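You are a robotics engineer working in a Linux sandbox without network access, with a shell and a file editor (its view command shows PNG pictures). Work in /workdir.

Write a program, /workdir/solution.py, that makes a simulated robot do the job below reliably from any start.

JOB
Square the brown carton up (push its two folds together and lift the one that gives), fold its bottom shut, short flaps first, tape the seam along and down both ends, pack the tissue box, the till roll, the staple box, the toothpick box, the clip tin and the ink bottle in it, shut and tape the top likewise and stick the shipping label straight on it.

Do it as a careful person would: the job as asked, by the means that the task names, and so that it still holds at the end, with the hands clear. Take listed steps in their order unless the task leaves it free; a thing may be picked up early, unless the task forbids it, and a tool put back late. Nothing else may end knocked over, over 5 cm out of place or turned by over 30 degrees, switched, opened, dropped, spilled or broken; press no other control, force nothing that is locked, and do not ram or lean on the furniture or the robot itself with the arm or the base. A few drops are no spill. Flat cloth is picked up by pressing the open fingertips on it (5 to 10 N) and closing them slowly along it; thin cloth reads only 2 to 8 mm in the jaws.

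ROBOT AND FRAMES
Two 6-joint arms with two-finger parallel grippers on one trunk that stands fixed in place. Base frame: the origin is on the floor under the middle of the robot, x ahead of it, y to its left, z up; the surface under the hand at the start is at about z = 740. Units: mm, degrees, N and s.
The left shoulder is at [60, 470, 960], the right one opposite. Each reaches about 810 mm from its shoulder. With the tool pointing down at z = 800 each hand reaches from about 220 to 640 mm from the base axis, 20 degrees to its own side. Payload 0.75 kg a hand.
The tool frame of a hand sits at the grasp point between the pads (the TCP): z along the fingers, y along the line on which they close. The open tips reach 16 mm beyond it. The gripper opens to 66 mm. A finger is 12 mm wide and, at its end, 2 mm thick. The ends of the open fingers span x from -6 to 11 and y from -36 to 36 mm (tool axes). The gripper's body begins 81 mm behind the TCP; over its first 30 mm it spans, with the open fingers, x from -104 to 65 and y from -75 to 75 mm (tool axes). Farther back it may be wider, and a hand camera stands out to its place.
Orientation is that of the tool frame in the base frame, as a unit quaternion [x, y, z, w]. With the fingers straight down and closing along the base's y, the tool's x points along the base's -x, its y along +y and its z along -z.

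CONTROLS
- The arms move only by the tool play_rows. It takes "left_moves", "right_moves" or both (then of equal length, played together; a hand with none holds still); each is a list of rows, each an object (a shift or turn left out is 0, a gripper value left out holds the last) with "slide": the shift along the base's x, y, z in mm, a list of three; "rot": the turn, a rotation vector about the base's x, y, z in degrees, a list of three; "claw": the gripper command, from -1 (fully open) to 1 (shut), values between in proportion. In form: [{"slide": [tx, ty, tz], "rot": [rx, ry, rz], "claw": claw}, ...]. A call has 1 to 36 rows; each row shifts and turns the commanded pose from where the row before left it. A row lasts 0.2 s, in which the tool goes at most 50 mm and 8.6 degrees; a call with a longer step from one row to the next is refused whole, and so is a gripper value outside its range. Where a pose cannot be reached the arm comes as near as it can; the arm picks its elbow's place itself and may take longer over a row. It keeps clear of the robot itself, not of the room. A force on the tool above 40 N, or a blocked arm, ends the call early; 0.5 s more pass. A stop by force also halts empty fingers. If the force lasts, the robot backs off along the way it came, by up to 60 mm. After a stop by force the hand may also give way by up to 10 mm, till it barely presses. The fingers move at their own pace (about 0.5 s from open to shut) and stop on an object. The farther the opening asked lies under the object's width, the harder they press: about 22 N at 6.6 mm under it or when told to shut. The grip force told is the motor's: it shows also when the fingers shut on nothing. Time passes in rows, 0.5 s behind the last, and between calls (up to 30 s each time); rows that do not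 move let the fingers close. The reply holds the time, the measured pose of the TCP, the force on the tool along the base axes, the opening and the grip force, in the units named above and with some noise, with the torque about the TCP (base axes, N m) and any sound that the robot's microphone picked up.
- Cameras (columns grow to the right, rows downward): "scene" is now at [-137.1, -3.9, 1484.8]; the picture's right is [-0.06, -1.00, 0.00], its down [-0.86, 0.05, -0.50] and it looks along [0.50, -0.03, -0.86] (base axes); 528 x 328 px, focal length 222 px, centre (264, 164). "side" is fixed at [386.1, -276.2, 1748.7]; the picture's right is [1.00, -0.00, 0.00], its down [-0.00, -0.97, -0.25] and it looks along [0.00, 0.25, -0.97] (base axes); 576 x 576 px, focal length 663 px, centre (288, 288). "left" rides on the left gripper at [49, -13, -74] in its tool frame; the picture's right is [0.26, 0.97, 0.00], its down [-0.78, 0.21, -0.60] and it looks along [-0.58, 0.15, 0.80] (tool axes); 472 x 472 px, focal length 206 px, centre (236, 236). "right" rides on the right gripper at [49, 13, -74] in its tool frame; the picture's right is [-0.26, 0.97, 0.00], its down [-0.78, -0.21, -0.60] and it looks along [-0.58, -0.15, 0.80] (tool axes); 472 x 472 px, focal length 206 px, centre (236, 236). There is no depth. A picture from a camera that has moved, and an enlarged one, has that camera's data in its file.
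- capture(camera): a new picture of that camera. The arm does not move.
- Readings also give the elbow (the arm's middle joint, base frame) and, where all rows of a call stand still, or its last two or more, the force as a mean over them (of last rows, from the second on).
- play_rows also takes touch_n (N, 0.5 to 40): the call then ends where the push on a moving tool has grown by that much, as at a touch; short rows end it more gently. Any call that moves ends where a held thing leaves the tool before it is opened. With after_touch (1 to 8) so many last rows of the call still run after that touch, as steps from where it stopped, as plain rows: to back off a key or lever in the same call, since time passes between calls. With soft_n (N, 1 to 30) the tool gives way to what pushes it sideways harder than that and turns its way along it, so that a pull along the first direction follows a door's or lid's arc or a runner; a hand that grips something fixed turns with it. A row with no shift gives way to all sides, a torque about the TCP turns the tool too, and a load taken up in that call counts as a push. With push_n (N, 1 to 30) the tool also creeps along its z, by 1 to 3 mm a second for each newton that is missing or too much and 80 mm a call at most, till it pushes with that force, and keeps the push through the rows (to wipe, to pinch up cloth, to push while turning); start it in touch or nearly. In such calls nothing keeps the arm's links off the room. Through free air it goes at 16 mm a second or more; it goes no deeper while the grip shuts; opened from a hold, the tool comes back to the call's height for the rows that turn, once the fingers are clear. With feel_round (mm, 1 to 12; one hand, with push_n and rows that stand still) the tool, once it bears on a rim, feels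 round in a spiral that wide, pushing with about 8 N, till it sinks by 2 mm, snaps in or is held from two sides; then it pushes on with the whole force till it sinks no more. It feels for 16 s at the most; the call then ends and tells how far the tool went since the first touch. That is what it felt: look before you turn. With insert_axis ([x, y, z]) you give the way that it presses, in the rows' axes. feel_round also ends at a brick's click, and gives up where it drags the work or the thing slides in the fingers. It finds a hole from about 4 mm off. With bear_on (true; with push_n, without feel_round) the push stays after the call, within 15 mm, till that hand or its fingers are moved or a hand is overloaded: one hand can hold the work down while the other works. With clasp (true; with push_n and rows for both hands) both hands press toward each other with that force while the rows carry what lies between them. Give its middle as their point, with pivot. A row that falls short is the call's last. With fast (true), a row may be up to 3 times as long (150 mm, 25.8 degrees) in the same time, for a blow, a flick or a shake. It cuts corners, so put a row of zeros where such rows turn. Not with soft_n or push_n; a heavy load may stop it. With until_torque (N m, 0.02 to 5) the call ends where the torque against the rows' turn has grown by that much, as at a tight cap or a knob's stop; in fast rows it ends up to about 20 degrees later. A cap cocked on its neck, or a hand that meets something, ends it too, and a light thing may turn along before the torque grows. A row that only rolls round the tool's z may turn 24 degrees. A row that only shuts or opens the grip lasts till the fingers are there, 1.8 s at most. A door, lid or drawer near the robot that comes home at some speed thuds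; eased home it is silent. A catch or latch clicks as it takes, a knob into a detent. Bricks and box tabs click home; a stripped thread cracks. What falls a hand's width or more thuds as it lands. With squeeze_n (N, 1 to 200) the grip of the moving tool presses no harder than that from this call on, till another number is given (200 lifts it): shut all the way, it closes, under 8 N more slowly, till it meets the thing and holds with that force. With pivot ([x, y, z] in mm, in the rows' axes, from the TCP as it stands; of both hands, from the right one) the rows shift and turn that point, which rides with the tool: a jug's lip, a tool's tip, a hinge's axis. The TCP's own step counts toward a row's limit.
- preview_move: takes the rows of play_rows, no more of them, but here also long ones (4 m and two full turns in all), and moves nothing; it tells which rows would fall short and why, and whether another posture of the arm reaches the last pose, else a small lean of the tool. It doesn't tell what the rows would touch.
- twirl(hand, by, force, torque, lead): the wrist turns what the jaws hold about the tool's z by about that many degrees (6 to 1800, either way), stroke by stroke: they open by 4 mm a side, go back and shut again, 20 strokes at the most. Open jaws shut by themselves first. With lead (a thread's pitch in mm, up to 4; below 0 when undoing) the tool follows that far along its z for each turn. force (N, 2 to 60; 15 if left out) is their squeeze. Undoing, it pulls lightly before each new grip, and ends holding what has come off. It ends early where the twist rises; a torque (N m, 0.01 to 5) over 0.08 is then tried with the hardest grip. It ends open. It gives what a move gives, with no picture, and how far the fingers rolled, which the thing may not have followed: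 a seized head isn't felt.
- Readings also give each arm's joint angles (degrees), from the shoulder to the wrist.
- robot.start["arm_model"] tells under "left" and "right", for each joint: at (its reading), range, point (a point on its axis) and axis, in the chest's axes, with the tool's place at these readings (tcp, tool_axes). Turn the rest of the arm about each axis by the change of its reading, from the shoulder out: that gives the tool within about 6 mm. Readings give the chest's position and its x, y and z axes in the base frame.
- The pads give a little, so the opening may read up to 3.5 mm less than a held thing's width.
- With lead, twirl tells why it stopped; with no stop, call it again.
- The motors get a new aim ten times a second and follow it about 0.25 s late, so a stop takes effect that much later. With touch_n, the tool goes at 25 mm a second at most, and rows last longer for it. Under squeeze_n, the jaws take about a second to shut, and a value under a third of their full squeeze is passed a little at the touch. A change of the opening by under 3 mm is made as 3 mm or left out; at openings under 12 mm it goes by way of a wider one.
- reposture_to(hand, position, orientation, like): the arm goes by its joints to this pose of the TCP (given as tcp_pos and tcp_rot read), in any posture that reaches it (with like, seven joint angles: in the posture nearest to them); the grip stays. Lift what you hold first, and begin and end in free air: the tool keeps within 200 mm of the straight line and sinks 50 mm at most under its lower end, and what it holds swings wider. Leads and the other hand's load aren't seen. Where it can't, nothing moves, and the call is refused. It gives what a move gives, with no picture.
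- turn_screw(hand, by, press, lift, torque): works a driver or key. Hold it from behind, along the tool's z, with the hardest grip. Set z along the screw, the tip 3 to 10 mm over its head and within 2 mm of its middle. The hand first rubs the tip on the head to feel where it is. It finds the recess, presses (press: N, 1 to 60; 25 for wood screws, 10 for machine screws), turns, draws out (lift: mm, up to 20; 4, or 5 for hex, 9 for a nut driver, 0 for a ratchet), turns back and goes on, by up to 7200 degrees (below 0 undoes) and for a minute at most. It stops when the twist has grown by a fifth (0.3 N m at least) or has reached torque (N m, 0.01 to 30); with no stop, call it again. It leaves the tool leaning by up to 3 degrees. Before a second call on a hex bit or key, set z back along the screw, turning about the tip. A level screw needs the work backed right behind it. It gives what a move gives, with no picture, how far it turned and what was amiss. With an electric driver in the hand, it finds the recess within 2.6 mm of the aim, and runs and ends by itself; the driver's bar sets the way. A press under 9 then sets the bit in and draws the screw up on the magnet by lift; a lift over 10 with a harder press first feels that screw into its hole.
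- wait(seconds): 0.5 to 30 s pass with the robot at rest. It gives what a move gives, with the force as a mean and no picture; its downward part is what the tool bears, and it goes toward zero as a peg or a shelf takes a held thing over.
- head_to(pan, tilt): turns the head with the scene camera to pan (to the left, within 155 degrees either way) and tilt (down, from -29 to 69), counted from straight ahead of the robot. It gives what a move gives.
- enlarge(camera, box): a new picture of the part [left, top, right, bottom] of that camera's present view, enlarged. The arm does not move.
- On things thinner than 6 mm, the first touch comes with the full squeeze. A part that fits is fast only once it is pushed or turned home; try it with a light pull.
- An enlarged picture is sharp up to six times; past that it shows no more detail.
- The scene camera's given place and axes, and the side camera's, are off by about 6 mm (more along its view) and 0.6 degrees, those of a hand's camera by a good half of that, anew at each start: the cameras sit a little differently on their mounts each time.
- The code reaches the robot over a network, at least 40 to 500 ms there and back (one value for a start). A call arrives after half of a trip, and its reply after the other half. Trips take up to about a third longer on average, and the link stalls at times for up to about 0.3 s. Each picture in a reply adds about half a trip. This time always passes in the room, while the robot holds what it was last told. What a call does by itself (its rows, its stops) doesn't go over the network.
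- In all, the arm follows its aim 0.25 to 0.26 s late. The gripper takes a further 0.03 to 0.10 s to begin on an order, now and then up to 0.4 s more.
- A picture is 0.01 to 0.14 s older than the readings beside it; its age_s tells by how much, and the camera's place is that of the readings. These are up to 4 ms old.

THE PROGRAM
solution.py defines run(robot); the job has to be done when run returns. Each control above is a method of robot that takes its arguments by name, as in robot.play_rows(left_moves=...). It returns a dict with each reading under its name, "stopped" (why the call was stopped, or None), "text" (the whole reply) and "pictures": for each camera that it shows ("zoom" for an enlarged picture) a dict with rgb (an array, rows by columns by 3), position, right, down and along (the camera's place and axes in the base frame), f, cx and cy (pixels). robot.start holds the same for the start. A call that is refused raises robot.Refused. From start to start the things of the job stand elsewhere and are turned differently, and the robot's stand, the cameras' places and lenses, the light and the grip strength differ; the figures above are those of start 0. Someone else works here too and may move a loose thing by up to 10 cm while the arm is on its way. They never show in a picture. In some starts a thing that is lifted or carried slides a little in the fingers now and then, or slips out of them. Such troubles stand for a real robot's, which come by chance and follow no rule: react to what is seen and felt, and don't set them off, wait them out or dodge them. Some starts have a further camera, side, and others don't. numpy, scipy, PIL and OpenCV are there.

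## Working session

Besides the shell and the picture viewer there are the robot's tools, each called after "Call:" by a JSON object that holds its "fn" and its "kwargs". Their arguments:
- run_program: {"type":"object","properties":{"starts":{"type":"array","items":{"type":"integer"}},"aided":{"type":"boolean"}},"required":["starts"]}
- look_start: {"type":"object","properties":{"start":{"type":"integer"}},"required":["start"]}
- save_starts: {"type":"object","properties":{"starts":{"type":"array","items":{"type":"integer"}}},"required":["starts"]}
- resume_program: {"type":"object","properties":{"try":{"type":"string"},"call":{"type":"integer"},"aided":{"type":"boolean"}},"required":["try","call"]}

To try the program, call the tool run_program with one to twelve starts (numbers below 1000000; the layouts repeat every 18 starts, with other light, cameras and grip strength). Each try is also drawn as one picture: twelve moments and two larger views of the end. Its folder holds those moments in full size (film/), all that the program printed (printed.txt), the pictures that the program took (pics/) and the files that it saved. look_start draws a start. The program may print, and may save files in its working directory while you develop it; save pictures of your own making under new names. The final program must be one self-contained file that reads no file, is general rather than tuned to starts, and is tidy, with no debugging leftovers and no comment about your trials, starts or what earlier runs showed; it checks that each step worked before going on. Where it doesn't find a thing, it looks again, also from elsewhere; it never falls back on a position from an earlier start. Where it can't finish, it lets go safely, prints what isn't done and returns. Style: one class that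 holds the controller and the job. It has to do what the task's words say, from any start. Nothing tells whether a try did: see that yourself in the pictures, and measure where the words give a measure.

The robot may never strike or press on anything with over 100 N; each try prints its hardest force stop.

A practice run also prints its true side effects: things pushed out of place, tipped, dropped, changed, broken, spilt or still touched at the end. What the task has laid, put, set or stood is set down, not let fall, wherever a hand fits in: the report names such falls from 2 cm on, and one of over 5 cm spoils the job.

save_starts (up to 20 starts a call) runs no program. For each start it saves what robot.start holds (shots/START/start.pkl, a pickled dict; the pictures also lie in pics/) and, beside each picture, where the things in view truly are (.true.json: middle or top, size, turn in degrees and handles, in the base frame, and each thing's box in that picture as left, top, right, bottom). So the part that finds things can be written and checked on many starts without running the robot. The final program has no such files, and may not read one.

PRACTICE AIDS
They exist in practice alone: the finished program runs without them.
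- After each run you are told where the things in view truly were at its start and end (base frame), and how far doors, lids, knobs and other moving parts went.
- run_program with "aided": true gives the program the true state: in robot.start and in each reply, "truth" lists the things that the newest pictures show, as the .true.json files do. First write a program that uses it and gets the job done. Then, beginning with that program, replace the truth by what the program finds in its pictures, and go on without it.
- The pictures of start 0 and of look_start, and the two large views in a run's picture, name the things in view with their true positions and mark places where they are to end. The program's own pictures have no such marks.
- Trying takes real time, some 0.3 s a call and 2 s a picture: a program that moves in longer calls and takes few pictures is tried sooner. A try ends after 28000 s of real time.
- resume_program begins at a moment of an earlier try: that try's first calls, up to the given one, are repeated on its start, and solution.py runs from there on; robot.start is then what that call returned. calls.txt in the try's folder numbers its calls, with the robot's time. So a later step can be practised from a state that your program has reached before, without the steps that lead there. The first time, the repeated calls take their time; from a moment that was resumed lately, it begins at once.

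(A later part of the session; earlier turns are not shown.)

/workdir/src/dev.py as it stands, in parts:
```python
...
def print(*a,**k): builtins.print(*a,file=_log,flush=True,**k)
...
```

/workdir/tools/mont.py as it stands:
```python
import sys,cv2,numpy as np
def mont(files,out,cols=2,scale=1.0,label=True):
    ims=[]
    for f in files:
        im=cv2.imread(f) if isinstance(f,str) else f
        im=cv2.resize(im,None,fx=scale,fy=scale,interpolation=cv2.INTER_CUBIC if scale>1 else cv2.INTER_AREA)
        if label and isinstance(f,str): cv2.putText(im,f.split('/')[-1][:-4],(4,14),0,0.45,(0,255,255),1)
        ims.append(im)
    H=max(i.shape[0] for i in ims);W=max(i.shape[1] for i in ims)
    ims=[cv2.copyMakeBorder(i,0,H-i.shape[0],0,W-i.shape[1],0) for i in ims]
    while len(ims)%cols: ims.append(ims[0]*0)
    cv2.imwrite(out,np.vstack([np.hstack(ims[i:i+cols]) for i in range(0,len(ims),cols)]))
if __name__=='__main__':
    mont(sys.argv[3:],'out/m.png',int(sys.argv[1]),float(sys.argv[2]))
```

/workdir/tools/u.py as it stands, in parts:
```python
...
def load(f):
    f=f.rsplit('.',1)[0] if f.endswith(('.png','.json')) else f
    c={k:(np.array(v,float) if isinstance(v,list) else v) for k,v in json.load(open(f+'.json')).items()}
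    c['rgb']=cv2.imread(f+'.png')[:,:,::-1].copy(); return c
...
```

```bash
cd /workdir && cat src/4_look.py src/dev.py tools/L.py; ls tools; ls runs | tail -30
```

```text
    # ---- looking ----

    def mounted(self, camera, view, q=None):
        """A view with its camera's place put right by the calibration."""
        if camera == "scene":
            return nudged(view, self.mount[camera])
        p, R = self.forward(camera, self.joints(camera) if q is None else q)
        return view._replace(p=p + R @ self.mount[camera][:3], R=R @ turn(self.mount[camera][3:]))

    def see(self, camera):
        return self.mounted(camera, view_of(self.call("capture", camera=camera)["pictures"][camera]))

    def zoom(self, middle, reach):
        """An enlarged view from the head that shows so many mm above and below a point."""
        wide = nudged(self.wide, self.mount["scene"])
        size = 2 * wide.centre + 1
        half = size * min(0.5, wide.f * reach / ((middle - wide.p) @ wide.R[:, 2]) / size[1])
        at = np.clip(project(wide, middle), half, size - half)
        reply = self.call("enlarge", camera="scene", box=[int(round(c)) for c in (*(at - half), *(at + half))])
        return self.mounted("scene", view_of(reply["pictures"]["zoom"]))

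    def eye_pose(self, h, eye, target, roll):
        """The tool pose in which the hand's camera sees a target from a place, clear of the fingers."""
        R = axes(target - eye, Rz(roll)[:, 0]) @ Rx(-12) @ turn(self.mount[h][3:]).T
        return eye - R @ self.mount[h][:3], R

    def spot_carton(self):
        """Finds the flat carton from the head: its place and an enlarged view of it."""
        for pan, tilt in ((-10, 50), (-25, 45), (5, 45)):
            self.call("head_to", pan=pan, tilt=tilt)
            self.wide = view_of(self.call("capture", camera="scene")["pictures"]["scene"])
            place = find_flat_carton(self.mounted("scene", self.wide))
            if place is not None:
                return place, self.zoom(vec(*place[:2], TABLE) + Rz(place[2])[:, 0] * SHORT, 190)
        raise Trouble("the flat carton is not to be seen")

    def calibrate(self):
        """Finds the errors of the joints' readings and the cameras' mounts from views of the flat carton."""
        place, view = self.spot_carton()
        middle = vec(*place[:2], TABLE) + Rz(place[2])[:, 0] * SHORT
        self.things["sheet"] = [standing(middle[0] + 330, middle[1], 0, (200, 600, 400))]
        self.things["unseen"] = [standing(600, 0, 0, (900, 2000, 110))]
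        sightings = [("scene", None, view, register(view, place))]
        dice = np.random.default_rng(1)
        for h in HANDS:
            postures = []
            for _ in range(3000):
                eye = middle + dice.uniform((-200, -50, 230), (30, 300, 380)) * (1, -side(h), 1)
                q = self.inverse(h, *self.eye_pose(h, eye, middle, dice.uniform(-180, 180)))
                if slack(q) > 12 and abs(q[3]) < 85 and abs(q[5]) < 130 and q[2] < 140 and self.room(h, [q])[0] > 30:
                    postures.append(q)
            if len(postures) < 10:
                raise Trouble(f"the {h} hand cannot look at the carton")
            spread, picked = np.array(postures) * (2, 1.5, 1, 1, 1.5, 0.5), [0]
            while len(picked) < 10:
                picked.append(cdist(spread, spread[picked]).min(1).argmax())
            for q in sorted((postures[k] for k in picked), key=lambda q: q[5]):
                self.go(h, q)
                view = self.see(h)
                sightings.append((h, self.joints(h) - self.zero[h], view, register(view, place)))
            self.park(h)
        del self.things["unseen"]
        self.adjust(place, [s for s in sightings if s[3]])

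    def adjust(self, place, sightings):
        """Fits the calibration and the carton's place to the poses from which the cameras saw it."""
        if any(sum(s[0] == c for s in sightings) < n for c, n in (("scene", 1), ("left", 5), ("right", 5))):
            raise Trouble("the cameras do not show the flat carton well enough")
        given, pivot = dict(self.mount), vec(*place[:2], TABLE)
        play = {c: np.diag(vec(0.7, 0.7, 0.7, 0.2, 0.2, 0.2) ** 2) * (c != "scene") for c in given}
        weights = [np.linalg.cholesky(np.linalg.inv(spread + play[c])).T for c, _, _, (_, spread) in sightings]
        usual = np.r_[[50] * 3, [5] * 3, [0.5] * 3, ([1.2, 1, 1, 2.5, 2, 2.5] + [3] * 3 + [0.3] * 5) * 2]

        def misses(x):
            self.mount["scene"] = x[3:9]
            for h, own in zip(HANDS, x[9:].reshape(2, -1)):
                self.zero[h], self.mount[h] = own[:6], given[h] + own[6:12]
                self.foot[h] = turn([own[12] + 0.45 * side(h), own[13] + 0.2, 0])
            out = [x / usual]
            for weight, (camera, q, view, (seen, _)) in zip(weights, sightings):
                view = self.mounted(camera, view, None if q is None else q + self.zero[camera])
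                p, R = pivot + vec(*x[:2], 0) + Rz(x[2]) @ (seen.p - pivot), Rz(x[2]) @ seen.R
                out.append(weight @ np.r_[view.p - p, turn_of(view.R @ R.T)])
            return np.concatenate(out)

        x = least_squares(misses, np.zeros(37), loss="soft_l1", f_scale=2).x
        misses(x)
        self.flat = place + x[:3]
        for h in HANDS:
            aim = self.aim[h]
            self.resync(h)
            self.aim[h] = aim


import builtins, pickle, base64, json, traceback, zlib
np.set_printoptions(precision=1,suppress=True,linewidth=200)
_log=open('log.txt','w')
def print(*a,**k): builtins.print(*a,file=_log,flush=True,**k)
A=vec
I=lambda v:np.round(v).astype(int)
def pack_view(v): return (np.clip(v.rgb+.5,0,255).astype(np.uint8),)+tuple(v[1:])
class Dev(Packer):
    n=0
    def __init__(s,robot,state=None):
        s.reply=robot.start; s.known={}
        if state:
            s.robot=robot; s.__dict__.update(pickle.loads(zlib.decompress(base64.b64decode(state))))
            if 'wide' in s.__dict__: s.wide=View(*s.wide)
            if 'left_tcp_pos' in robot.start: s.last=robot.start
        else: super().__init__(robot)
        for t in robot.start.get('truth',[]): s.known[t['name']]=t
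    def call(s,name,**k):
        r=super().call(name,**k); s.n+=1; s.reply=r
        if r.get('stopped'): print(f'   [{s.n}] STOP',r['stopped'][:110])
        if r.get('heard'): print(f'   [{s.n}] HEARD',r['heard'])
        for l in r.get('text','').split('\n'):
            if 'out of reach' in l: print(f'   [{s.n}]',l[:170])
        for t in r.get('truth',[]): s.known[t['name']]=t
        return r
    def save(s,tag=''):
        d={k:v for k,v in s.__dict__.items() if k not in('robot','reply')}|{'last':{k:v for k,v in s.last.items() if k not in('pictures','truth','text')}}
        if 'wide' in d: d['wide']=(None,)+tuple(s.wide[1:])
        open(f'ck_{s.n}.pkl','wb').write(zlib.compress(pickle.dumps(d))); print('CHECKPOINT',s.n,tag,'t=%.0f'%s.last['clock'])
    def dump(s,tag,**d):
        d={k:pack_view(v) if isinstance(v,View) else v for k,v in d.items()}
        pickle.dump(d|{'truth':s.reply.get('truth'),'known':s.known,'q':{h:s.joints(h) for h in HANDS},'open':{h:s.opening(h) for h in HANDS}},open(f'd_{s.n:04d}_{tag}.pkl','wb'))
    def thing(s,name): return s.known.get(name)
    def cs(s):
        T={t['name']:t for t in s.reply.get('truth',[])}; o=''
        for n in('brown carton','brown carton inside'):
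            if n in T: t=T[n]; o+=f"{n[13:15]}{I(t.get('centre',t.get('top')))} yaw={t['yaw']:.0f} tilt={t.get('tilt')} "; break
        for n,t in sorted(T.items()):
            if 'now' in t: o+=''.join(w[0].upper() if i==0 else w[0] for i,w in enumerate(n.split()[2:4]))+f"={t['now']:.0f} "
        print('      ',o)
    def ts(s,name):
        t=[t for t in s.reply.get('truth',[]) if t['name']==name]; print('      ',t and {k:v for k,v in t[0].items() if k not in('box','size')})
    def peek(s,c,P,mm):
        if c=='scene': return s.zoom(A(*P),mm)
        cam=s.mounted(c,View(None,0,0,205.5,A(235.5,235.5))) if c in HANDS else view_of(s.call('capture',camera=c)['pictures'][c])
        size=2*cam.centre+1; half=size*min(.5,cam.f*mm/max(1,(P-cam.p)@cam.R[:,2])/size[1]); at=np.clip(project(cam,A(*P)),half,size-half)
        s.call('enlarge',camera=c,box=[int(b) for b in(*(at-half),*(at+half))])
    def felt(s,h):
        q=s.joints(h); cmd=inverse(h,*s.aim[h],q-s.zero[h])
        d=cmd+s.zero[h]+sag(h,q)-q-wind_up(h,q,*s.load[h])
        J=np.column_stack([wind_up(h,q,e,s.point[h]) for e in np.eye(3)])
        return np.linalg.lstsq(J/JOINT_FRICTION[:,None],d/JOINT_FRICTION,rcond=None)[0]
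    def show(s,tag='',hs=HANDS,C=np.eye(3)):
        o=f'[{s.n}] {tag}'
        for h in hs:
            p,R=s.pose(h); gp,gR=s.goal[h]
            try: f=I(s.felt(h)@C)
            except Exception: f=None
            o+=f' | {h[0]} e={I((p+R@s.point[h]-gp-gR@s.point[h])@C)} r={norm(turn_of(R@gR.T)):.0f} f={f} op={s.opening(h):.0f}'
        print(o)
    def adjust(s,place,sightings):
        s.dump('cal',place=place,mount=dict(s.mount),sightings=[(c,q,pack_view(v),(r[0][1:],r[1])) for c,q,v,r in sightings])
        super().adjust(place,sightings); print('views',len(sightings),'flat',s.flat,'zero',s.zero,'scene',s.mount['scene'])
    def true_survey(s):
        for P in (A(490,s.flat[1]+310,770),A(440,s.flat[1]-390,770)): s.zoom(P,220)
        for n,t in s.known.items():
            if 'size' in t and 'centre' in t and 'carton' not in n: s.things[n]=[(Rz(t['yaw']),A(*t['centre']),A(*t['size'])/2)]
        t=s.known['red tape gun']; G,C=A(*t['centre']),Rz(t['yaw']); s.gun=A(*G[:2],t['yaw'])
        s.things['gun']=[(C,G+C@A(-93,-17,0),A(65,11,20)),(C,G+C@A(125,-35,0),A(30,28,29))]+[(C@Rz(a),G+C@A(43,7.5,0),A(53,22,29)) for a in(0,45,90,135)]
import glob,pickle,json,sys,os,time
sys.path.insert(0,'/workdir/tools')
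from mont import mont
_src=''.join(open(f).read() for f in sorted(glob.glob('/workdir/src/[0-9]*.py')))
open('/workdir/out/lib.py','w').write(_src)
exec(compile(_src,'/workdir/out/lib.py','exec'))
np.set_printoptions(precision=1,suppress=True,linewidth=200)
A=vec
def bgr(v): return np.ascontiguousarray(np.clip(v.rgb if hasattr(v,'rgb') else v,0,255).astype(np.uint8)[:,:,::-1])
def dots(im,uv,col=(0,255,0),r=1):
    for q in np.reshape(uv,(-1,2)):
        if abs(q).max()<5000: cv2.circle(im,(int(round(q[0]*8)),int(round(q[1]*8))),int(r*8),col,-1,cv2.LINE_AA,3)
    return im
L.py
cal1.py
cal2.py
cal3.py
cal4.py
k.py
kin.py
mont.py
ov.py
top.py
u.py
029_start0
030_start0
031_start0
032_start0
033_start0
034_start0
035_start0
036_start0
037_start0
038_start0
039_start0
040_start0
041_start0
042_start0
043_start0
044_start0
045_start0
046_start0
047_start0
048_start0
049_start0
050_start13
051_start0
051_start11
051_start16
051_start3
051_start4
051_start5
051_start9
052_start9
```

```bash
cd /workdir && for r in 052_start9 019_start0 020_start0 024_start0 029_start0; do echo "#### $r"; sed -n '/^STATE=/,$p' runs/$r/solution.py | tail -n +2 | sed '/^_run=run/,$d' | cut -c1-260; done
```

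```text
#### 052_start9
def run(robot):
    b=Dev(robot)
    b.swing_to({h:PARK for h in HANDS})
    b.calibrate(); b.true_survey(); b.save()
    def frame():
        b.zoom(A(*b.flat[:2],740),60); t=b.thing('brown carton'); return A(*t['centre'][:2],740),Rz(t['yaw'])
    pt=A(-6,0,16); b.point={h:pt for h in HANDS}
    for tl in (21,27):
        O,C=frame(); u,v=C[:,0],C[:,1]; W=lambda *a:O+C@A(*a)
        at=lambda h:C.T@(b.pose(h)[0]+b.pose(h)[1]@pt-O)
        RL=leaning(u,tl,v); RR=leaning(-u,23,-v)
        L=lambda *a:tip_at(W(*a),RL,pt); Rr=lambda *a:tip_at(W(*a),RR,pt)
        b.go('left',L(-114,0,70),20); b.go('right',Rr(274,0,70),20)
        b.follow({'left':[L(-114,0,16)],'right':[Rr(274,0,16)]},step=15); b.settle(*HANDS)
        b.follow({'left':[L(-114,0,0)],'right':[Rr(274,0,-1)]},step=4,hold=1); print('touch',at('left'),at('right'))
        z0=at('right')[2]-11.5*sin(23); zl=at('left')[2]
        for z in (6,7.5,9,10.5,12):
            b.move('right',*Rr(272,0,z0+z)); b.settle('right',within=.7)
            b.move('right',*Rr(255,0,z0+z),step=4); zr=at('right')[2]-z0
            b.push={'left':u*5-Z*4,'right':-u*5}
            b.follow({'left':[L(-114,0,zl)],'right':[b.goal['right']]},hold=1); zr2=at('right')[2]-z0
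            b.shift('right',Z*15,step=4); o=[]
            for F in (5,8,11,14):
                b.push={'left':u*F-Z*4,'right':-u*F}
                b.follow({h:[b.goal[h]] for h in HANDS},hold=1); a=b.thing('brown carton left wall')['now']; o.append(int(a))
                if a>4: break
            print(f'tilt {tl} z={z} got {zr:.1f} {zr2:.1f}',o,at('left'),at('right'))
            b.shift('right',-Z*15,step=7)
            b.push={'left':-Z*3,'right':u*0}; b.follow({'left':[b.goal['left']],'right':[Rr(272,0,z0+z)]},step=8)
        b.push['left']=Z*0; b.follow({'left':[L(-120,0,70)],'right':[Rr(274,0,70)]})
#### 019_start0
def run(robot):
    b=Dev(robot); b.cal0()
    t=b.thing('brown carton'); O=A(*t['centre'][:2],740); C=Rz(t['yaw']); u,v=C[:,0],C[:,1]
    W=lambda a,c,z: O+C@A(a,c,z)
    RL=axes(-Z+.3*u,-v); RR=axes(-Z-.45*u,v)
    pt=A(5.5,0,16); b.point={h:pt for h in HANDS}
    tip=lambda R,p:(p-R@pt,R)
    at=lambda h:C.T@(b.pose(h)[0]+b.pose(h)[1]@pt-O)
    b.call('head_to',pan=-5,tilt=50)
    b.follow({'left':[tip(RL,W(-109,0,160)),tip(RL,W(-109,0,14))],'right':[tip(RR,W(274,0,160)),tip(RR,W(274,0,14))]},step=40,swing=7.5,claw={'left':1,'right':1}); b.settle(*HANDS); b.show()
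    b.follow({'left':[tip(RL,W(-109,0,-1))],'right':[tip(RR,W(274,0,1))]},step=5); b.show(); print(at('left'),at('right'))
    z0=at('right')[2]-11*.41
    for z in (10.5,11.5,9.5):
        b.move('right',*tip(RR,W(270,0,z0+z))); b.settle('right',within=.7)
        b.move('right',*tip(RR,W(260,0,z0+z)),step=5); b.show(f'z={z}'); print(at('left'),at('right')-Z*z0)
        for F in (7,14):
            b.push={'left':u*F-Z*3,'right':-u*F}
            b.follow({h:[b.goal[h]] for h in HANDS},hold=1)
        b.show(f'F={F}'); b.cs(); print(at('left'),at('right')-Z*z0)
        b.shift('right',Z*20-u*3,step=4); b.show(); b.cs(); print(at('left'),at('right')-Z*z0)
        if b.thing('brown carton left wall')['now']>3: break
        b.shift('right',-Z*20+u*3,step=7)
        b.push={'left':-Z*3,'right':-u*0}
        b.follow({h:[b.goal[h]] for h in HANDS})
    else: return
    t=b.thing('brown carton'); O=A(*t['centre'][:2],740)
    for a,F in ((16,9),(24,7),(35,5),(45,4),(55,3),(65,3),(75,2),(85,2),(95,2),(105,2),(115,2)):
        b.push={'left':u*F-Z*3,'right':-u*F}
        b.follow({'left':[b.goal['left']],'right':[tip(RR,W(105+160*cos(a),0,3+160*sin(a)))]},step=8)
        b.show(f'a={a}'); b.cs(); print(at('left'),at('right'))
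        if a==65: b.save()
    b.zoomat('scene',O+u*50+Z*50,170); b.cs(); b.save()
    for k in range(4):
        b.shift('right',u*22+Z*(12 if k<1 else 0),step=8); b.cs()
    b.zoomat('scene',O+u*50+Z*50,170); b.cs(); b.save()
#### 020_start0
def run(robot):
    b=Dev(robot,STATE)
    t=b.thing('brown carton'); O=A(*t['centre'][:2],740); C=Rz(t['yaw']); u,v=C[:,0],C[:,1]
    W=lambda a,c,z: O+C@A(a,c,z)
    RR=axes(-Z-.35*u,-v)
    pt=A(-6,0,16); b.point={h:pt for h in HANDS}
    tip=lambda R,p:(p-R@pt,R)
    at=lambda h:C.T@(b.pose(h)[0]+b.pose(h)[1]@pt-O)
    for th,al,tl,sh in ((60,5,18,0),(70,12,26,5),(80,20,34,15),(90,26,42,25),(100,30,48,30),(110,32,52,30)):
        b.push={'left':u*1.5,'right':-u*1.5}; a=th-al
        b.follow({'left':[tip(axes(-Z*cos(tl)+u*sin(tl),v),W(sh+105-210*cos(al),0,210*sin(al)))],'right':[tip(RR,W(sh+105+160*cos(a),4,3+160*sin(a)))]},step=6)
        b.show(f'th={th}'); b.cs(); print(at('left'),at('right'))
        if th==90: b.zoomat('scene',O+u*50+Z*100,190); b.cs(); b.save()
    b.zoomat('scene',O+u*50+Z*100,190); b.cs(); b.save()
    for th,al,tl,sh in ((100,30,48,30),(90,26,42,25),(80,20,34,15),(70,12,26,5),(60,5,18,0)):
        b.push={'left':u*0,'right':-u*0}; a=th-al
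        b.follow({'left':[tip(axes(-Z*cos(tl)+u*sin(tl),v),W(sh+105-210*cos(al),0,210*sin(al)))],'right':[tip(RR,W(sh+105+160*cos(a),4,3+160*sin(a)))]},step=6)
        b.show(f'th={th}'); b.cs(); print(at('left'),at('right'))
    b.zoomat('scene',O+u*50+Z*100,190); b.cs(); b.save()
#### 024_start0
def run(robot):
    b=Dev(robot,STATE)
    O=A(421,-72,740); C=Rz(-103); u,v=C[:,0],C[:,1]
    W=lambda a,c,z: O+C@A(a,c,z)
    pt=A(-6,0,16); b.point={h:pt for h in HANDS}
    tip=lambda R,p:(p-R@pt,R)
    def go(th,al,tl,tr,sh,F):
        b.push={'left':u*F,'right':-u*F}; a=th-al
        b.follow({'left':[tip(axes(-Z*cos(tl)+u*sin(tl),v),W(sh+105-210*cos(al),0,210*sin(al)))],'right':[tip(axes(-Z*cos(tr)-u*sin(tr),-v),W(sh+105+160*cos(a),4,3+160*sin(a)))]},step=6)
        b.show(th); b.cs()
    L=[(120,42,54,30,30),(130,55,56,40,30),(135,60,58,45,30)]
    for l in L: go(*l,1.5)
    b.zoomat('scene',O+u*120+Z*150,220); b.cs(); b.save()
    for l in L[-2::-1]+[(110,32,52,20,30),(100,20,44,20,30),(92,8,44,20,30),(85,3,44,20,30)]: go(*l,.7)
    b.shift('right',u*60,step=8); b.cs()
    b.zoomat('scene',O+u*120+Z*150,220); b.save()
#### 029_start0
def run(robot):
    b=Dev(robot,STATE)
    pt=A(-6,0,16); tip=lambda R,p:(p-R@pt,R)
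    P={h:b.goal[h][0]+b.goal[h][1]@pt for h in HANDS}; half=norm(P['left']-P['right'])/2
    def go(c,yaw,roll,tl,tr,F,half=half):
        M=Rz(yaw)@Rx(-roll); u,v,w=M.T
        b.push={'left':u*F,'right':-u*F}
        b.follow({'left':[tip(axes(-w*cos(tl)+u*sin(tl),v),c-u*half)],'right':[tip(axes(-w*cos(tr)-u*sin(tr),-v),c+u*half)]},step=12,swing=5)
    go(A(410,-130,975),-42,90,60,135,4)
    c=A(410,-130,876)
    go(c,-42,90,60,135,3); b.cs()
    go(c,-42,90,60,110,0,150); b.cs()
    b.follow({h:[(b.goal[h][0]+Z*120,b.goal[h][1])] for h in HANDS},claw={h:1 for h in HANDS})
    b.cap('side'); b.cs()
    pt=A(0,0,16); b.point={h:pt for h in HANDS}
    H={};N={};R={}
    for h in HANDS:
        H[h],a,_=b.hinge(h+' bottom'); n=N[h]=np.cross(a,Z); R[h]=axes(-Z*cos(25)+n*sin(25),n*side(h)); print(H[h],n)
    qs={h:inverse(h,*tip(R[h],H[h]-N[h]*60+Z*70)) for h in HANDS}; print(qs,b.posture)
    b.swing_to(qs); b.follow({h:[tip(R[h],H[h]-N[h]*12+Z*60)] for h in HANDS}); b.settle(*HANDS); b.cs(); b.save()
    for ang in (10,30,50,70,90,70,50,30,60,90,105,120,135,110,80,50):
        r=np.interp(ang,[0,90,130],[58,55,42])
        b.follow({h:[tip(R[h],H[h]+(N[h]*sin(ang)+Z*cos(ang))*r+(Z*sin(ang)-N[h]*cos(ang))*5)] for h in HANDS},step=8); b.show(ang); b.cs()
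    b.zoomat('scene',A(420,-130,900),200); b.cs(); b.save()
```

View /workdir/start0/pics/000_side.png

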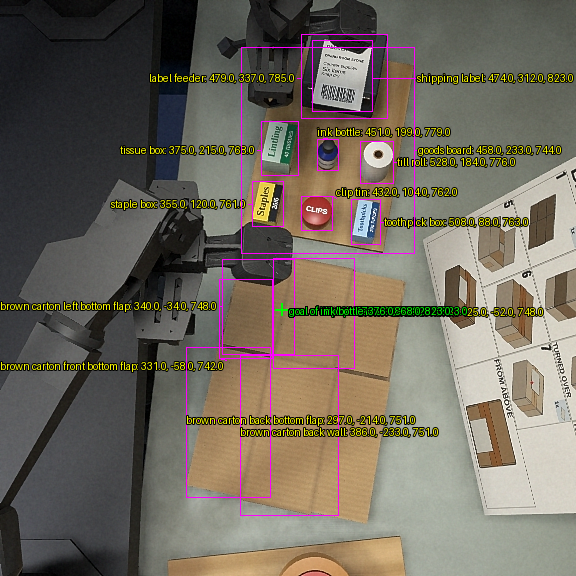

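```bash
cd /workdir && for r in 025_start0 037_start0 041_start0 043_start0 044_start0 049_start0; do echo "#### $r"; sed -n '/^STATE=/,$p' runs/$r/solution.py | tail -n +2 | sed '/^_run=run/,$d' | cut -c1-260; done; cat runs/052_start9/log.txt | cut -c1-200
```

```text
#### 025_start0
def run(robot):
    b=Dev(robot,STATE)
    O=A(421,-72,740); C=Rz(-103); u,v=C[:,0],C[:,1]
    pt=A(-6,0,16); tip=lambda R,p:(p-R@pt,R)
    P={h:b.goal[h][0]+b.goal[h][1]@pt for h in HANDS}; mid=(P['left']+P['right'])/2; half=norm(P['left']-P['right'])/2
    def go(c,yaw,roll,tl,tr,F,half=half):
        M=Rz(yaw)@Rx(-roll); u,v,w=M.T
        b.push={'left':u*F,'right':-u*F}
        b.follow({'left':[tip(axes(-w*cos(tl)+u*sin(tl),v),c-u*half)],'right':[tip(axes(-w*cos(tr)-u*sin(tr),-v),c+u*half)]},step=10,swing=4)
        b.show(roll); b.cs()
    go(mid+Z*30,-103,0,65,45,4)
    c=A(400,-130,975)
    go(c,-100,0,75,55,4)
    go(c,-96,30,90,75,4)
    go(c,-93,60,100,95,4)
    go(c,-90,90,110,110,4)
    b.zoomat('scene',c,220); b.save()
    c=A(420,-130,872)
    go(c,-90,90,110,110,4)
    for hf in (85,100,115,130,145): go(c,-90,90,110,110,0,hf)
    b.zoomat('scene',c,220); b.cs(); b.save()
#### 037_start0
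def run(robot):
    b=Dev(robot,STATE)
    tip=lambda R,p:(p-R[:,2]*16,R)
    def frame():
        t=b.thing('brown carton inside'); return A(*t['top'][:2],918),Rz(t['yaw'])
    O,C=frame(); u,v=C[:,0],C[:,1]
    W=lambda a,c,z: O+C@A(a,c,z)
    up=lambda pose,d:(pose[0]+d,pose[1])
    def near(h,R): return min((R,R@Rz(180)),key=lambda R:norm(turn_of(R@b.goal[h][1].T)))
    arc=lambda s,c,r,a,off=5:W(s*(105-r*sin(a)+off*cos(a)),c,r*cos(a)+off*sin(a))
    arcl=lambda s,c,r,a,off=6:W(c,s*(80-r*sin(a)+off*cos(a)),3.5+r*cos(a)+off*sin(a))
    RL=axes(-Z*cos(40)+u*sin(40),v); RR=near('right',axes(-Z,u)); print(b.posture, RR[:,0],RL[:,0])
    L=lambda a:tip(RL,arc(-1,-10,42,a)); Rr=lambda a:tip(RR,arc(1,15,71,a)-u*34)
    b.follow({h:[up(b.goal[h],Z*50+u*30*side(h))] for h in HANDS})
    b.follow({'left':[up(L(50),Z*30)],'right':[up(Rr(50),Z*60+u*30)]},claw={'right':-1})
    b.follow({'left':[L(a) for a in(50,70,90,105,105,105)],'right':[Rr(a) for a in(50,55,60,75,90,110)]},step=8); b.show(); b.zoomat('scene',O,170); b.cs()
    RL2=axes(-Z*cos(45)+Rz(-35)@X*sin(45),Rz(55)@X)
    L2=lambda a:tip(RL2,arcl(-1,-10,55,a))
    b.follow({'left':[L(90),up(L(90),Z*30-u*60),up(L2(-30),Z*50-u*60),L2(-30),L2(-10)]}); b.show(); b.zoomat('scene',O,170); b.cs(); b.save()
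    for a in(15,35,55):
        b.follow({'left':[L2(a)]},step=6); b.show(a); b.cs()
    b.zoomat('scene',O,170); b.cs(); b.save()
    b.shift('right',Z*130); b.zoomat('scene',O,170); b.cs(); b.save()
    O,C=frame(); u,v=C[:,0],C[:,1]
    RR2=near('right',axes(-Z*cos(20)-u*sin(20),u))
    R2=lambda a:tip(RR2,arcl(1,10,55,a))
    b.follow({'right':[up(R2(-20),Z*55),R2(-20)]},claw={'right':1})
    for a in(15,40,65,92):
        b.follow({'right':[R2(a)],'left':[L2(max(a,55))]},step=6); b.show(a); b.cs()
    b.zoomat('scene',O,170); b.save()
    b.follow({'right':[R2(65),R2(35),up(R2(20),Z*50)],'left':[L2(65),L2(35),up(L2(10),-v*30)]},step=10); b.zoomat('scene',O,170); b.cs(); b.save()
#### 041_start0
def run(robot):
    b=Dev(robot,STATE)
    def frame():
        t=b.thing('brown carton inside'); return A(*t['top'][:2],918),Rz(t['yaw'])
    O,C=frame(); u,v=C[:,0],C[:,1]
    W=lambda a,c,z: O+C@A(a,c,z)
    arcl=lambda s,c,r,a,off=2:W(c,s*(80-r*sin(a)+off*cos(a)),3.5+r*cos(a)+off*sin(a))
    b.shift('left',-v*20+Z*40)
    R0=axes(-Z*cos(58)+u*sin(58),v)
    L=lambda a:tip(turn(-u*a)@R0,arcl(-1,-55,55,a))
    b.follow({'left':[up(L(0),Z*45-u*20)]},claw={'left':0.2}); b.settle('left'); b.follow({'left':[L(0)]},step=10)
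    p,R=b.goal['right']; b.move('right',*tip(turn(-u*12)@R,p+R[:,2]*16-Z*8)); b.grip('left',0); b.show(); b.zoomat('scene',O,170); b.save()
    for a in(0,10,20,35,50,60):
        b.push['left']=min(a/2,5)*v*cos(a)-Z*7; b.push['right']=-min(a/2,4)*v*cos(a)-Z*5
        b.follow({'left':[L(a)],'right':[b.goal['right']]},step=6); b.show(a); b.cs()
    b.zoomat('scene',O,170); b.cs(); b.save()
    b.push['right']=Z*0; b.push['left']=-Z*7; b.follow({'right':[up(b.goal['right'],Z*60)],'left':[L(60)]}); b.move('right',b.goal['right'][0]+Z*70,lean(40,15,b.goal['right'][1][:,1])); b.show(); b.zoomat('scene',O,170); b.cs(); b.save()
#### 043_start0
def run(robot):
    b=Dev(robot,STATE)
    def frame():
        t=b.thing('brown carton inside'); return A(*t['top'][:2],918),Rz(t['yaw'])
    O,C=frame(); u,v=C[:,0],C[:,1]
    W=lambda a,c,z: O+C@A(a,c,z)
    arcl=lambda s,c,r,a,off=2:W(c,s*(80-r*sin(a)+off*cos(a)),3.5+r*cos(a)+off*sin(a))
    R0=axes(-Z*cos(45)-u*sin(45),v)
    Rr=lambda a:tip(turn(u*a)@R0,arcl(1,50,55,a))
    b.follow({'right':[up(Rr(0),Z*45+u*20)]},claw={'right':0.2}); b.settle('right'); b.follow({'right':[Rr(0)]},step=10); b.grip('right',0); print(b.posture)
    b.push['right']=-Z*5
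    b.follow({'right':[Rr(a) for a in(0,20,40,55,68)]},step=8); b.show(); b.zoomat('scene',O,170); b.cs()
    b.push['right']=Z*0; b.follow({'right':[Rr(50),Rr(35)]},step=10); b.grip('right',20); b.shift('right',-b.goal['right'][1][:,2]*60); b.cs()
    RP=axes(-Z*cos(20)-u*sin(20),v)
    P=lambda a:tip(RP,arcl(1,25,68,a,5)-v*34)
    b.follow({'right':[up(P(20),Z*30)]},claw={'right':-1}); b.follow({'right':[P(20),P(40),P(66)]},step=8); b.show(); b.zoomat('scene',O,170); b.cs(); b.save()
    b.push['left']=Z*0; b.grip('left',16); b.shift('left',-b.goal['left'][1][:,2]*70); b.cs()
    b.push['right']=-Z*12; b.follow({'right':[tip(RP,W(25,0,10))]},step=8); b.show(); b.zoomat('scene',O,170); b.cs(); b.save()
    O,C=frame(); u,v=C[:,0],C[:,1]
    RH=axes(-Z*cos(45)+u*sin(45),v)
    b.follow({'left':[tip(RH,W(-60,0,50))]},claw={'left':-0.3}); b.follow({'left':[tip(RH,W(-60,0,12))]},step=8)
    b.push['left']=-Z*14; b.move('left'); b.push['right']=Z*0; b.shift('right',Z*60+u*60); b.show(); b.zoomat('scene',O,170); b.cs(); b.save()
    G=A(381,-464,777); C=Rz(5); gx,gy=C[:,0],C[:,1]
    R=lambda a:axes(gx*cos(a)-Z*sin(a),gy)
    P=G+C@A(-90,-17,0)
    T=lambda p,a:(p-R(a)[:,2]*10,R(a))
    b.move('right',*T(P+Z*200,60)); b.move('right',*T(P+Z*40,60)); b.settle('right'); b.move('right',*T(P,60),step=10); b.settle('right')
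    print(b.grip('right',0))
    nose=G+C@A(153,-17,-29); r0=P-nose
    b.load['right']=(Z*2,A(0,0,10))
    b.follow({'right':[T(nose+turn(gy*a)@r0-gx*a*1.0,max(a,60)) for a in (20,40,60,75,90)]},step=12)
    b.load['right']=(Z*4,A(0,0,130))
    b.shift('right',Z*60,step=10); b.cap('right'); b.gs(); print(b.pose('right')); b.save()
#### 044_start0
def run(robot):
    b=Dev(robot,STATE)
    O=A(401,-136,925); C=Rz(-80); u,v=C[:,0],C[:,1]; W=lambda a,c,z:O+C@A(a,c,z)
    ROL=A(0,-33,241.5); b.point['right']=ROL
    def G(p,lean,r=0):
        R=turn(u*r)@axes(-Z*cos(lean)-u*sin(lean),-u); return p-R@ROL,R
    b.shift('right',Z*130-X*60)
    b.move('right',*G(W(60,0,70),30)); b.move('right',*G(W(20,0,22),30)); b.settle('right'); b.show('above'); b.save()
    b.push['right']=-Z*7; b.move('right',*G(W(20,0,12),30),step=3,hold=2); b.show('press'); b.zoomat('left',W(20,0,10),60)
    for a in(40,60,80,100):
        b.move('right',*G(W(a,0,12),30),step=5); b.show(a)
    b.zoomat('left',W(70,0,10),70); b.zoomat('scene',W(50,0,0),120); b.gs(); b.cs(); b.save()
    print([ {k:v for k,v in t.items() if k!='box'} for t in b.reply['truth'] if 'tape' in t['name']])
    b.push['right']=Z*0; b.move('right',*G(W(110,0,60),30),step=6); b.show('lift'); b.zoomat('scene',W(50,0,0),120); b.gs(); b.save()
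#### 049_start0
def run(robot):
    b=Dev(robot,STATE)
    O=A(401,-136,925); C=Rz(-80); u,v=C[:,0],C[:,1]; W=lambda a,c,z:O+C@A(a,c,z)
    ROL=A(0,-33,241.5); b.point['right']=ROL
    def G(p,lean,r=0):
        R=turn(u*r)@axes(-Z*cos(lean)-u*sin(lean),-u); return p-R@ROL,R
    b.push['right']=-u*3
    for l in range(60,15,-5):
        b.move('right',*G(W(120,0,-50),l),step=10); b.show(l,['right'])
        if b.last.get('heard'): break
    b.zoomat('scene',W(110,0,-20),70); b.gs(); print(b.pose('right'))
    b.push['right']=u*0
    b.follow({'right':[G(W(160,0,-50),l),G(W(215,35,-30),60)]}); b.zoomat('right',W(110,0,-40),70); b.zoomat('scene',W(110,0,-20),120); b.save()
views 21 flat [448.1 -75.9 -71.6] zero {'left': array([-0.4, -0.3,  1. ,  0.4, -0.4,  2.2]), 'right': array([-0.7,  0.2,  0.4,  1.5, -1. ,  1.1])} scene [ 2.   1.5  4.1 -0.9  0.2  0.5]
CHECKPOINT 48  t=103
touch [-113.2   -0.2    7.5] [275.7   2.4   3.3]
tilt 21 z=6 got 5.3 7.2 [2, 2, 6] [-113.8   -0.6    7.7] [247.8  -2.   20.9]
tilt 21 z=7.5 got 4.7 5.0 [2, 2, 2, 2] [-114.5   -1.1    7.7] [247.5  -3.4  18.7]
tilt 21 z=9 got 5.2 5.2 [2, 2, 2, 2] [-114.8   -1.1    7.6] [246.8  -2.1  21. ]
tilt 21 z=10.5 got 10.8 11.8 [2, 2, 2, 2] [-97.  -17.3  15.1] [189.4  -6.8  30.5]
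tilt 21 z=12 got 9.2 9.5 [2, 2, 8] [-113.6   -3.2    7.9] [247.9  -0.8  25.3]
touch [-113.     0.8    8.9] [273.3   2.8   3.4]
tilt 27 z=6 got 6.5 7.7 [2, 3, 7] [-113.4    0.4    9.2] [247.9  -0.9  21.3]
tilt 27 z=7.5 got 5.4 5.8 [2, 2, 6] [-113.4   -1.6    8.9] [248.2  -1.1  20.4]
tilt 27 z=9 got 6.6 7.1 [2, 4] [-113.8   -2.     9. ] [248.2  -0.1  22. ]
tilt 27 z=10.5 got 7.2 6.4 [2, 6] [-113.8   -2.4    9.1] [247.8  -2.5  21.2]
tilt 27 z=12 got 13.4 16.1 [2, 2, 2, 2] [-98.3 -16.   15.4] [191.1  -3.1  34. ]
```

```bash
cd /workdir && python3 - <<'E'
import pickle,glob
d=pickle.load(open(sorted(glob.glob('runs/051_start0/d_*gun.pkl'))[0],'rb'))
for n,t in d['known'].items(): print({k:v for k,v in t.items() if k!='box'})
E
```

```text
{'name': 'brown carton', 'centre': [420.0, -77.0, 742.0], 'size': [210.0, 101.0, 4.0], 'yaw': -102.0, 'tilt': 0, 'foot_top_z': [740.0, 743.0]}
{'name': 'tissue box', 'centre': [375.0, 215.0, 768.0], 'size': [70.0, 46.0, 40.0], 'yaw': 78.0, 'tilt': 0, 'foot_top_z': [748.0, 788.0]}
{'name': 'brown carton inside', 'top': [376.0, -68.0, 823.0], 'size': [198.0, 148.0], 'yaw': -102.0}
{'name': 'till roll', 'centre': [528.0, 184.0, 776.0], 'size': [45.0, 45.0, 57.0], 'yaw': -12.0, 'tilt': 0, 'foot_top_z': [748.0, 805.0]}
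{'name': 'staple box', 'centre': [355.0, 120.0, 761.0], 'size': [64.0, 38.0, 26.0], 'yaw': 78.0, 'tilt': 0, 'foot_top_z': [748.0, 774.0]}
{'name': 'toothpick box', 'centre': [508.0, 88.0, 763.0], 'size': [60.0, 34.0, 30.0], 'yaw': 78.0, 'tilt': 0, 'foot_top_z': [748.0, 778.0]}
{'name': 'clip tin', 'centre': [432.0, 104.0, 762.0], 'size': [48.0, 47.0, 28.0], 'yaw': -12.0, 'tilt': 0, 'foot_top_z': [748.0, 776.0]}
{'name': 'ink bottle', 'centre': [451.0, 199.0, 779.0], 'size': [32.0, 31.0, 63.0], 'yaw': -12.0, 'tilt': 0, 'foot_top_z': [748.0, 811.0]}
{'name': 'shipping label', 'centre': [474.0, 312.0, 823.0], 'size': [76.0, 114.0, 0.0], 'yaw': -12.0, 'tilt': 0, 'foot_top_z': [822.0, 824.0]}
{'name': 'goods board', 'centre': [458.0, 233.0, 744.0], 'size': [230.0, 340.0, 8.0], 'yaw': -12.0, 'tilt': 0, 'foot_top_z': [740.0, 748.0]}
{'name': 'label feeder', 'centre': [479.0, 337.0, 785.0], 'size': [120.0, 118.0, 75.0], 'yaw': -12.0, 'tilt': 0, 'foot_top_z': [748.0, 823.0]}
{'name': 'brown carton left bottom flap', 'centre': [340.0, -34.0, 748.0], 'handles': [[303.0, -52.0, 749.0]], 'moves': 'turns', 'axis': [-0.21, -0.98, 0.03], 'pivot': [380.0, -43.0, 748.0], 'now': 0.0, 'shut_open': [90.0, 0.0]}
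{'name': 'brown carton front bottom flap', 'centre': [331.0, -58.0, 742.0], 'handles': [[306.0, -18.0, 742.0]], 'moves': 'turns', 'axis': [0.21, 0.98, 0.0], 'pivot': [370.0, -66.0, 742.0], 'now': 0.0, 'shut_open': [90.0, 0.0]}
{'name': 'brown carton back bottom flap', 'centre': [297.0, -214.0, 751.0], 'handles': [[258.0, -241.0, 751.0]], 'moves': 'turns', 'axis': [-0.21, -0.98, 0.0], 'pivot': [337.0, -223.0, 751.0], 'now': 0.0, 'shut_open': [90.0, 0.0]}
{'name': 'brown carton left wall', 'centre': [425.0, -52.0, 748.0], 'moves': 'turns', 'axis': [-0.98, 0.21, 0.0], 'pivot': [408.0, -131.0, 749.0], 'now': 2.0, 'shut_open': [90.0, 0.0]}
{'name': 'brown carton back wall', 'centre': [386.0, -233.0, 751.0], 'moves': 'turns', 'axis': [-0.98, 0.21, 0.0], 'pivot': [364.0, -336.0, 749.0], 'now': 178.0, 'shut_open': [90.0, 0.0]}
{'name': 'red tape gun', 'centre': [381.0, -464.0, 777.0], 'size': [307.0, 125.0, 58.0], 'yaw': 5.0, 'tilt': 0, 'foot_top_z': [748.0, 806.0], 'handles': [[290.0, -489.0, 777.0]]}
{'name': 'tape gun board', 'centre': [383.0, -467.0, 744.0], 'size': [150.0, 330.0, 8.0], 'yaw': -85.0, 'tilt': 0, 'foot_top_z': [740.0, 748.0]}
{'name': 'brown carton back top flap', 'centre': [476.0, -252.0, 751.0], 'handles': [[507.0, -259.0, 751.0]], 'moves': 'turns', 'axis': [0.21, 0.98, 0.0], 'pivot': [436.0, -244.0, 751.0], 'now': 0.0, 'shut_open': [90.0, 0.0]}
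{'name': 'brown carton right bottom flap', 'centre': [296.0, -239.0, 745.0], 'handles': [[269.0, -208.0, 744.0]], 'moves': 'turns', 'axis': [0.21, 0.98, -0.03], 'pivot': [335.0, -248.0, 745.0], 'now': -0.0, 'shut_open': [90.0, 0.0]}
{'name': 'brown carton left top flap', 'centre': [511.0, -71.0, 748.0], 'handles': [[542.0, -78.0, 748.0]], 'moves': 'turns', 'axis': [0.21, 0.98, -0.03], 'pivot': [471.0, -62.0, 748.0], 'now': 0.0, 'shut_open': [90.0, 0.0]}
{'name': 'brown carton front top flap', 'centre': [509.0, -96.0, 742.0], 'handles': [[541.0, -103.0, 742.0]], 'moves': 'turns', 'axis': [-0.21, -0.98, 0.0], 'pivot': [469.0, -88.0, 742.0], 'now': 0.0, 'shut_open': [90.0, 0.0]}
{'name': 'brown carton right wall', 'centre': [381.0, -258.0, 745.0], 'moves': 'turns', 'axis': [-0.98, 0.21, 0.0], 'pivot': [398.0, -180.0, 743.0], 'now': 2.0, 'shut_open': [90.0, 0.0]}
{'name': 'brown carton right top flap', 'centre': [467.0, -276.0, 745.0], 'handles': [[498.0, -283.0, 745.0]], 'moves': 'turns', 'axis': [-0.21, -0.98, 0.03], 'pivot': [427.0, -268.0, 745.0], 'now': -0.0, 'shut_open': [90.0, 0.0]}
```

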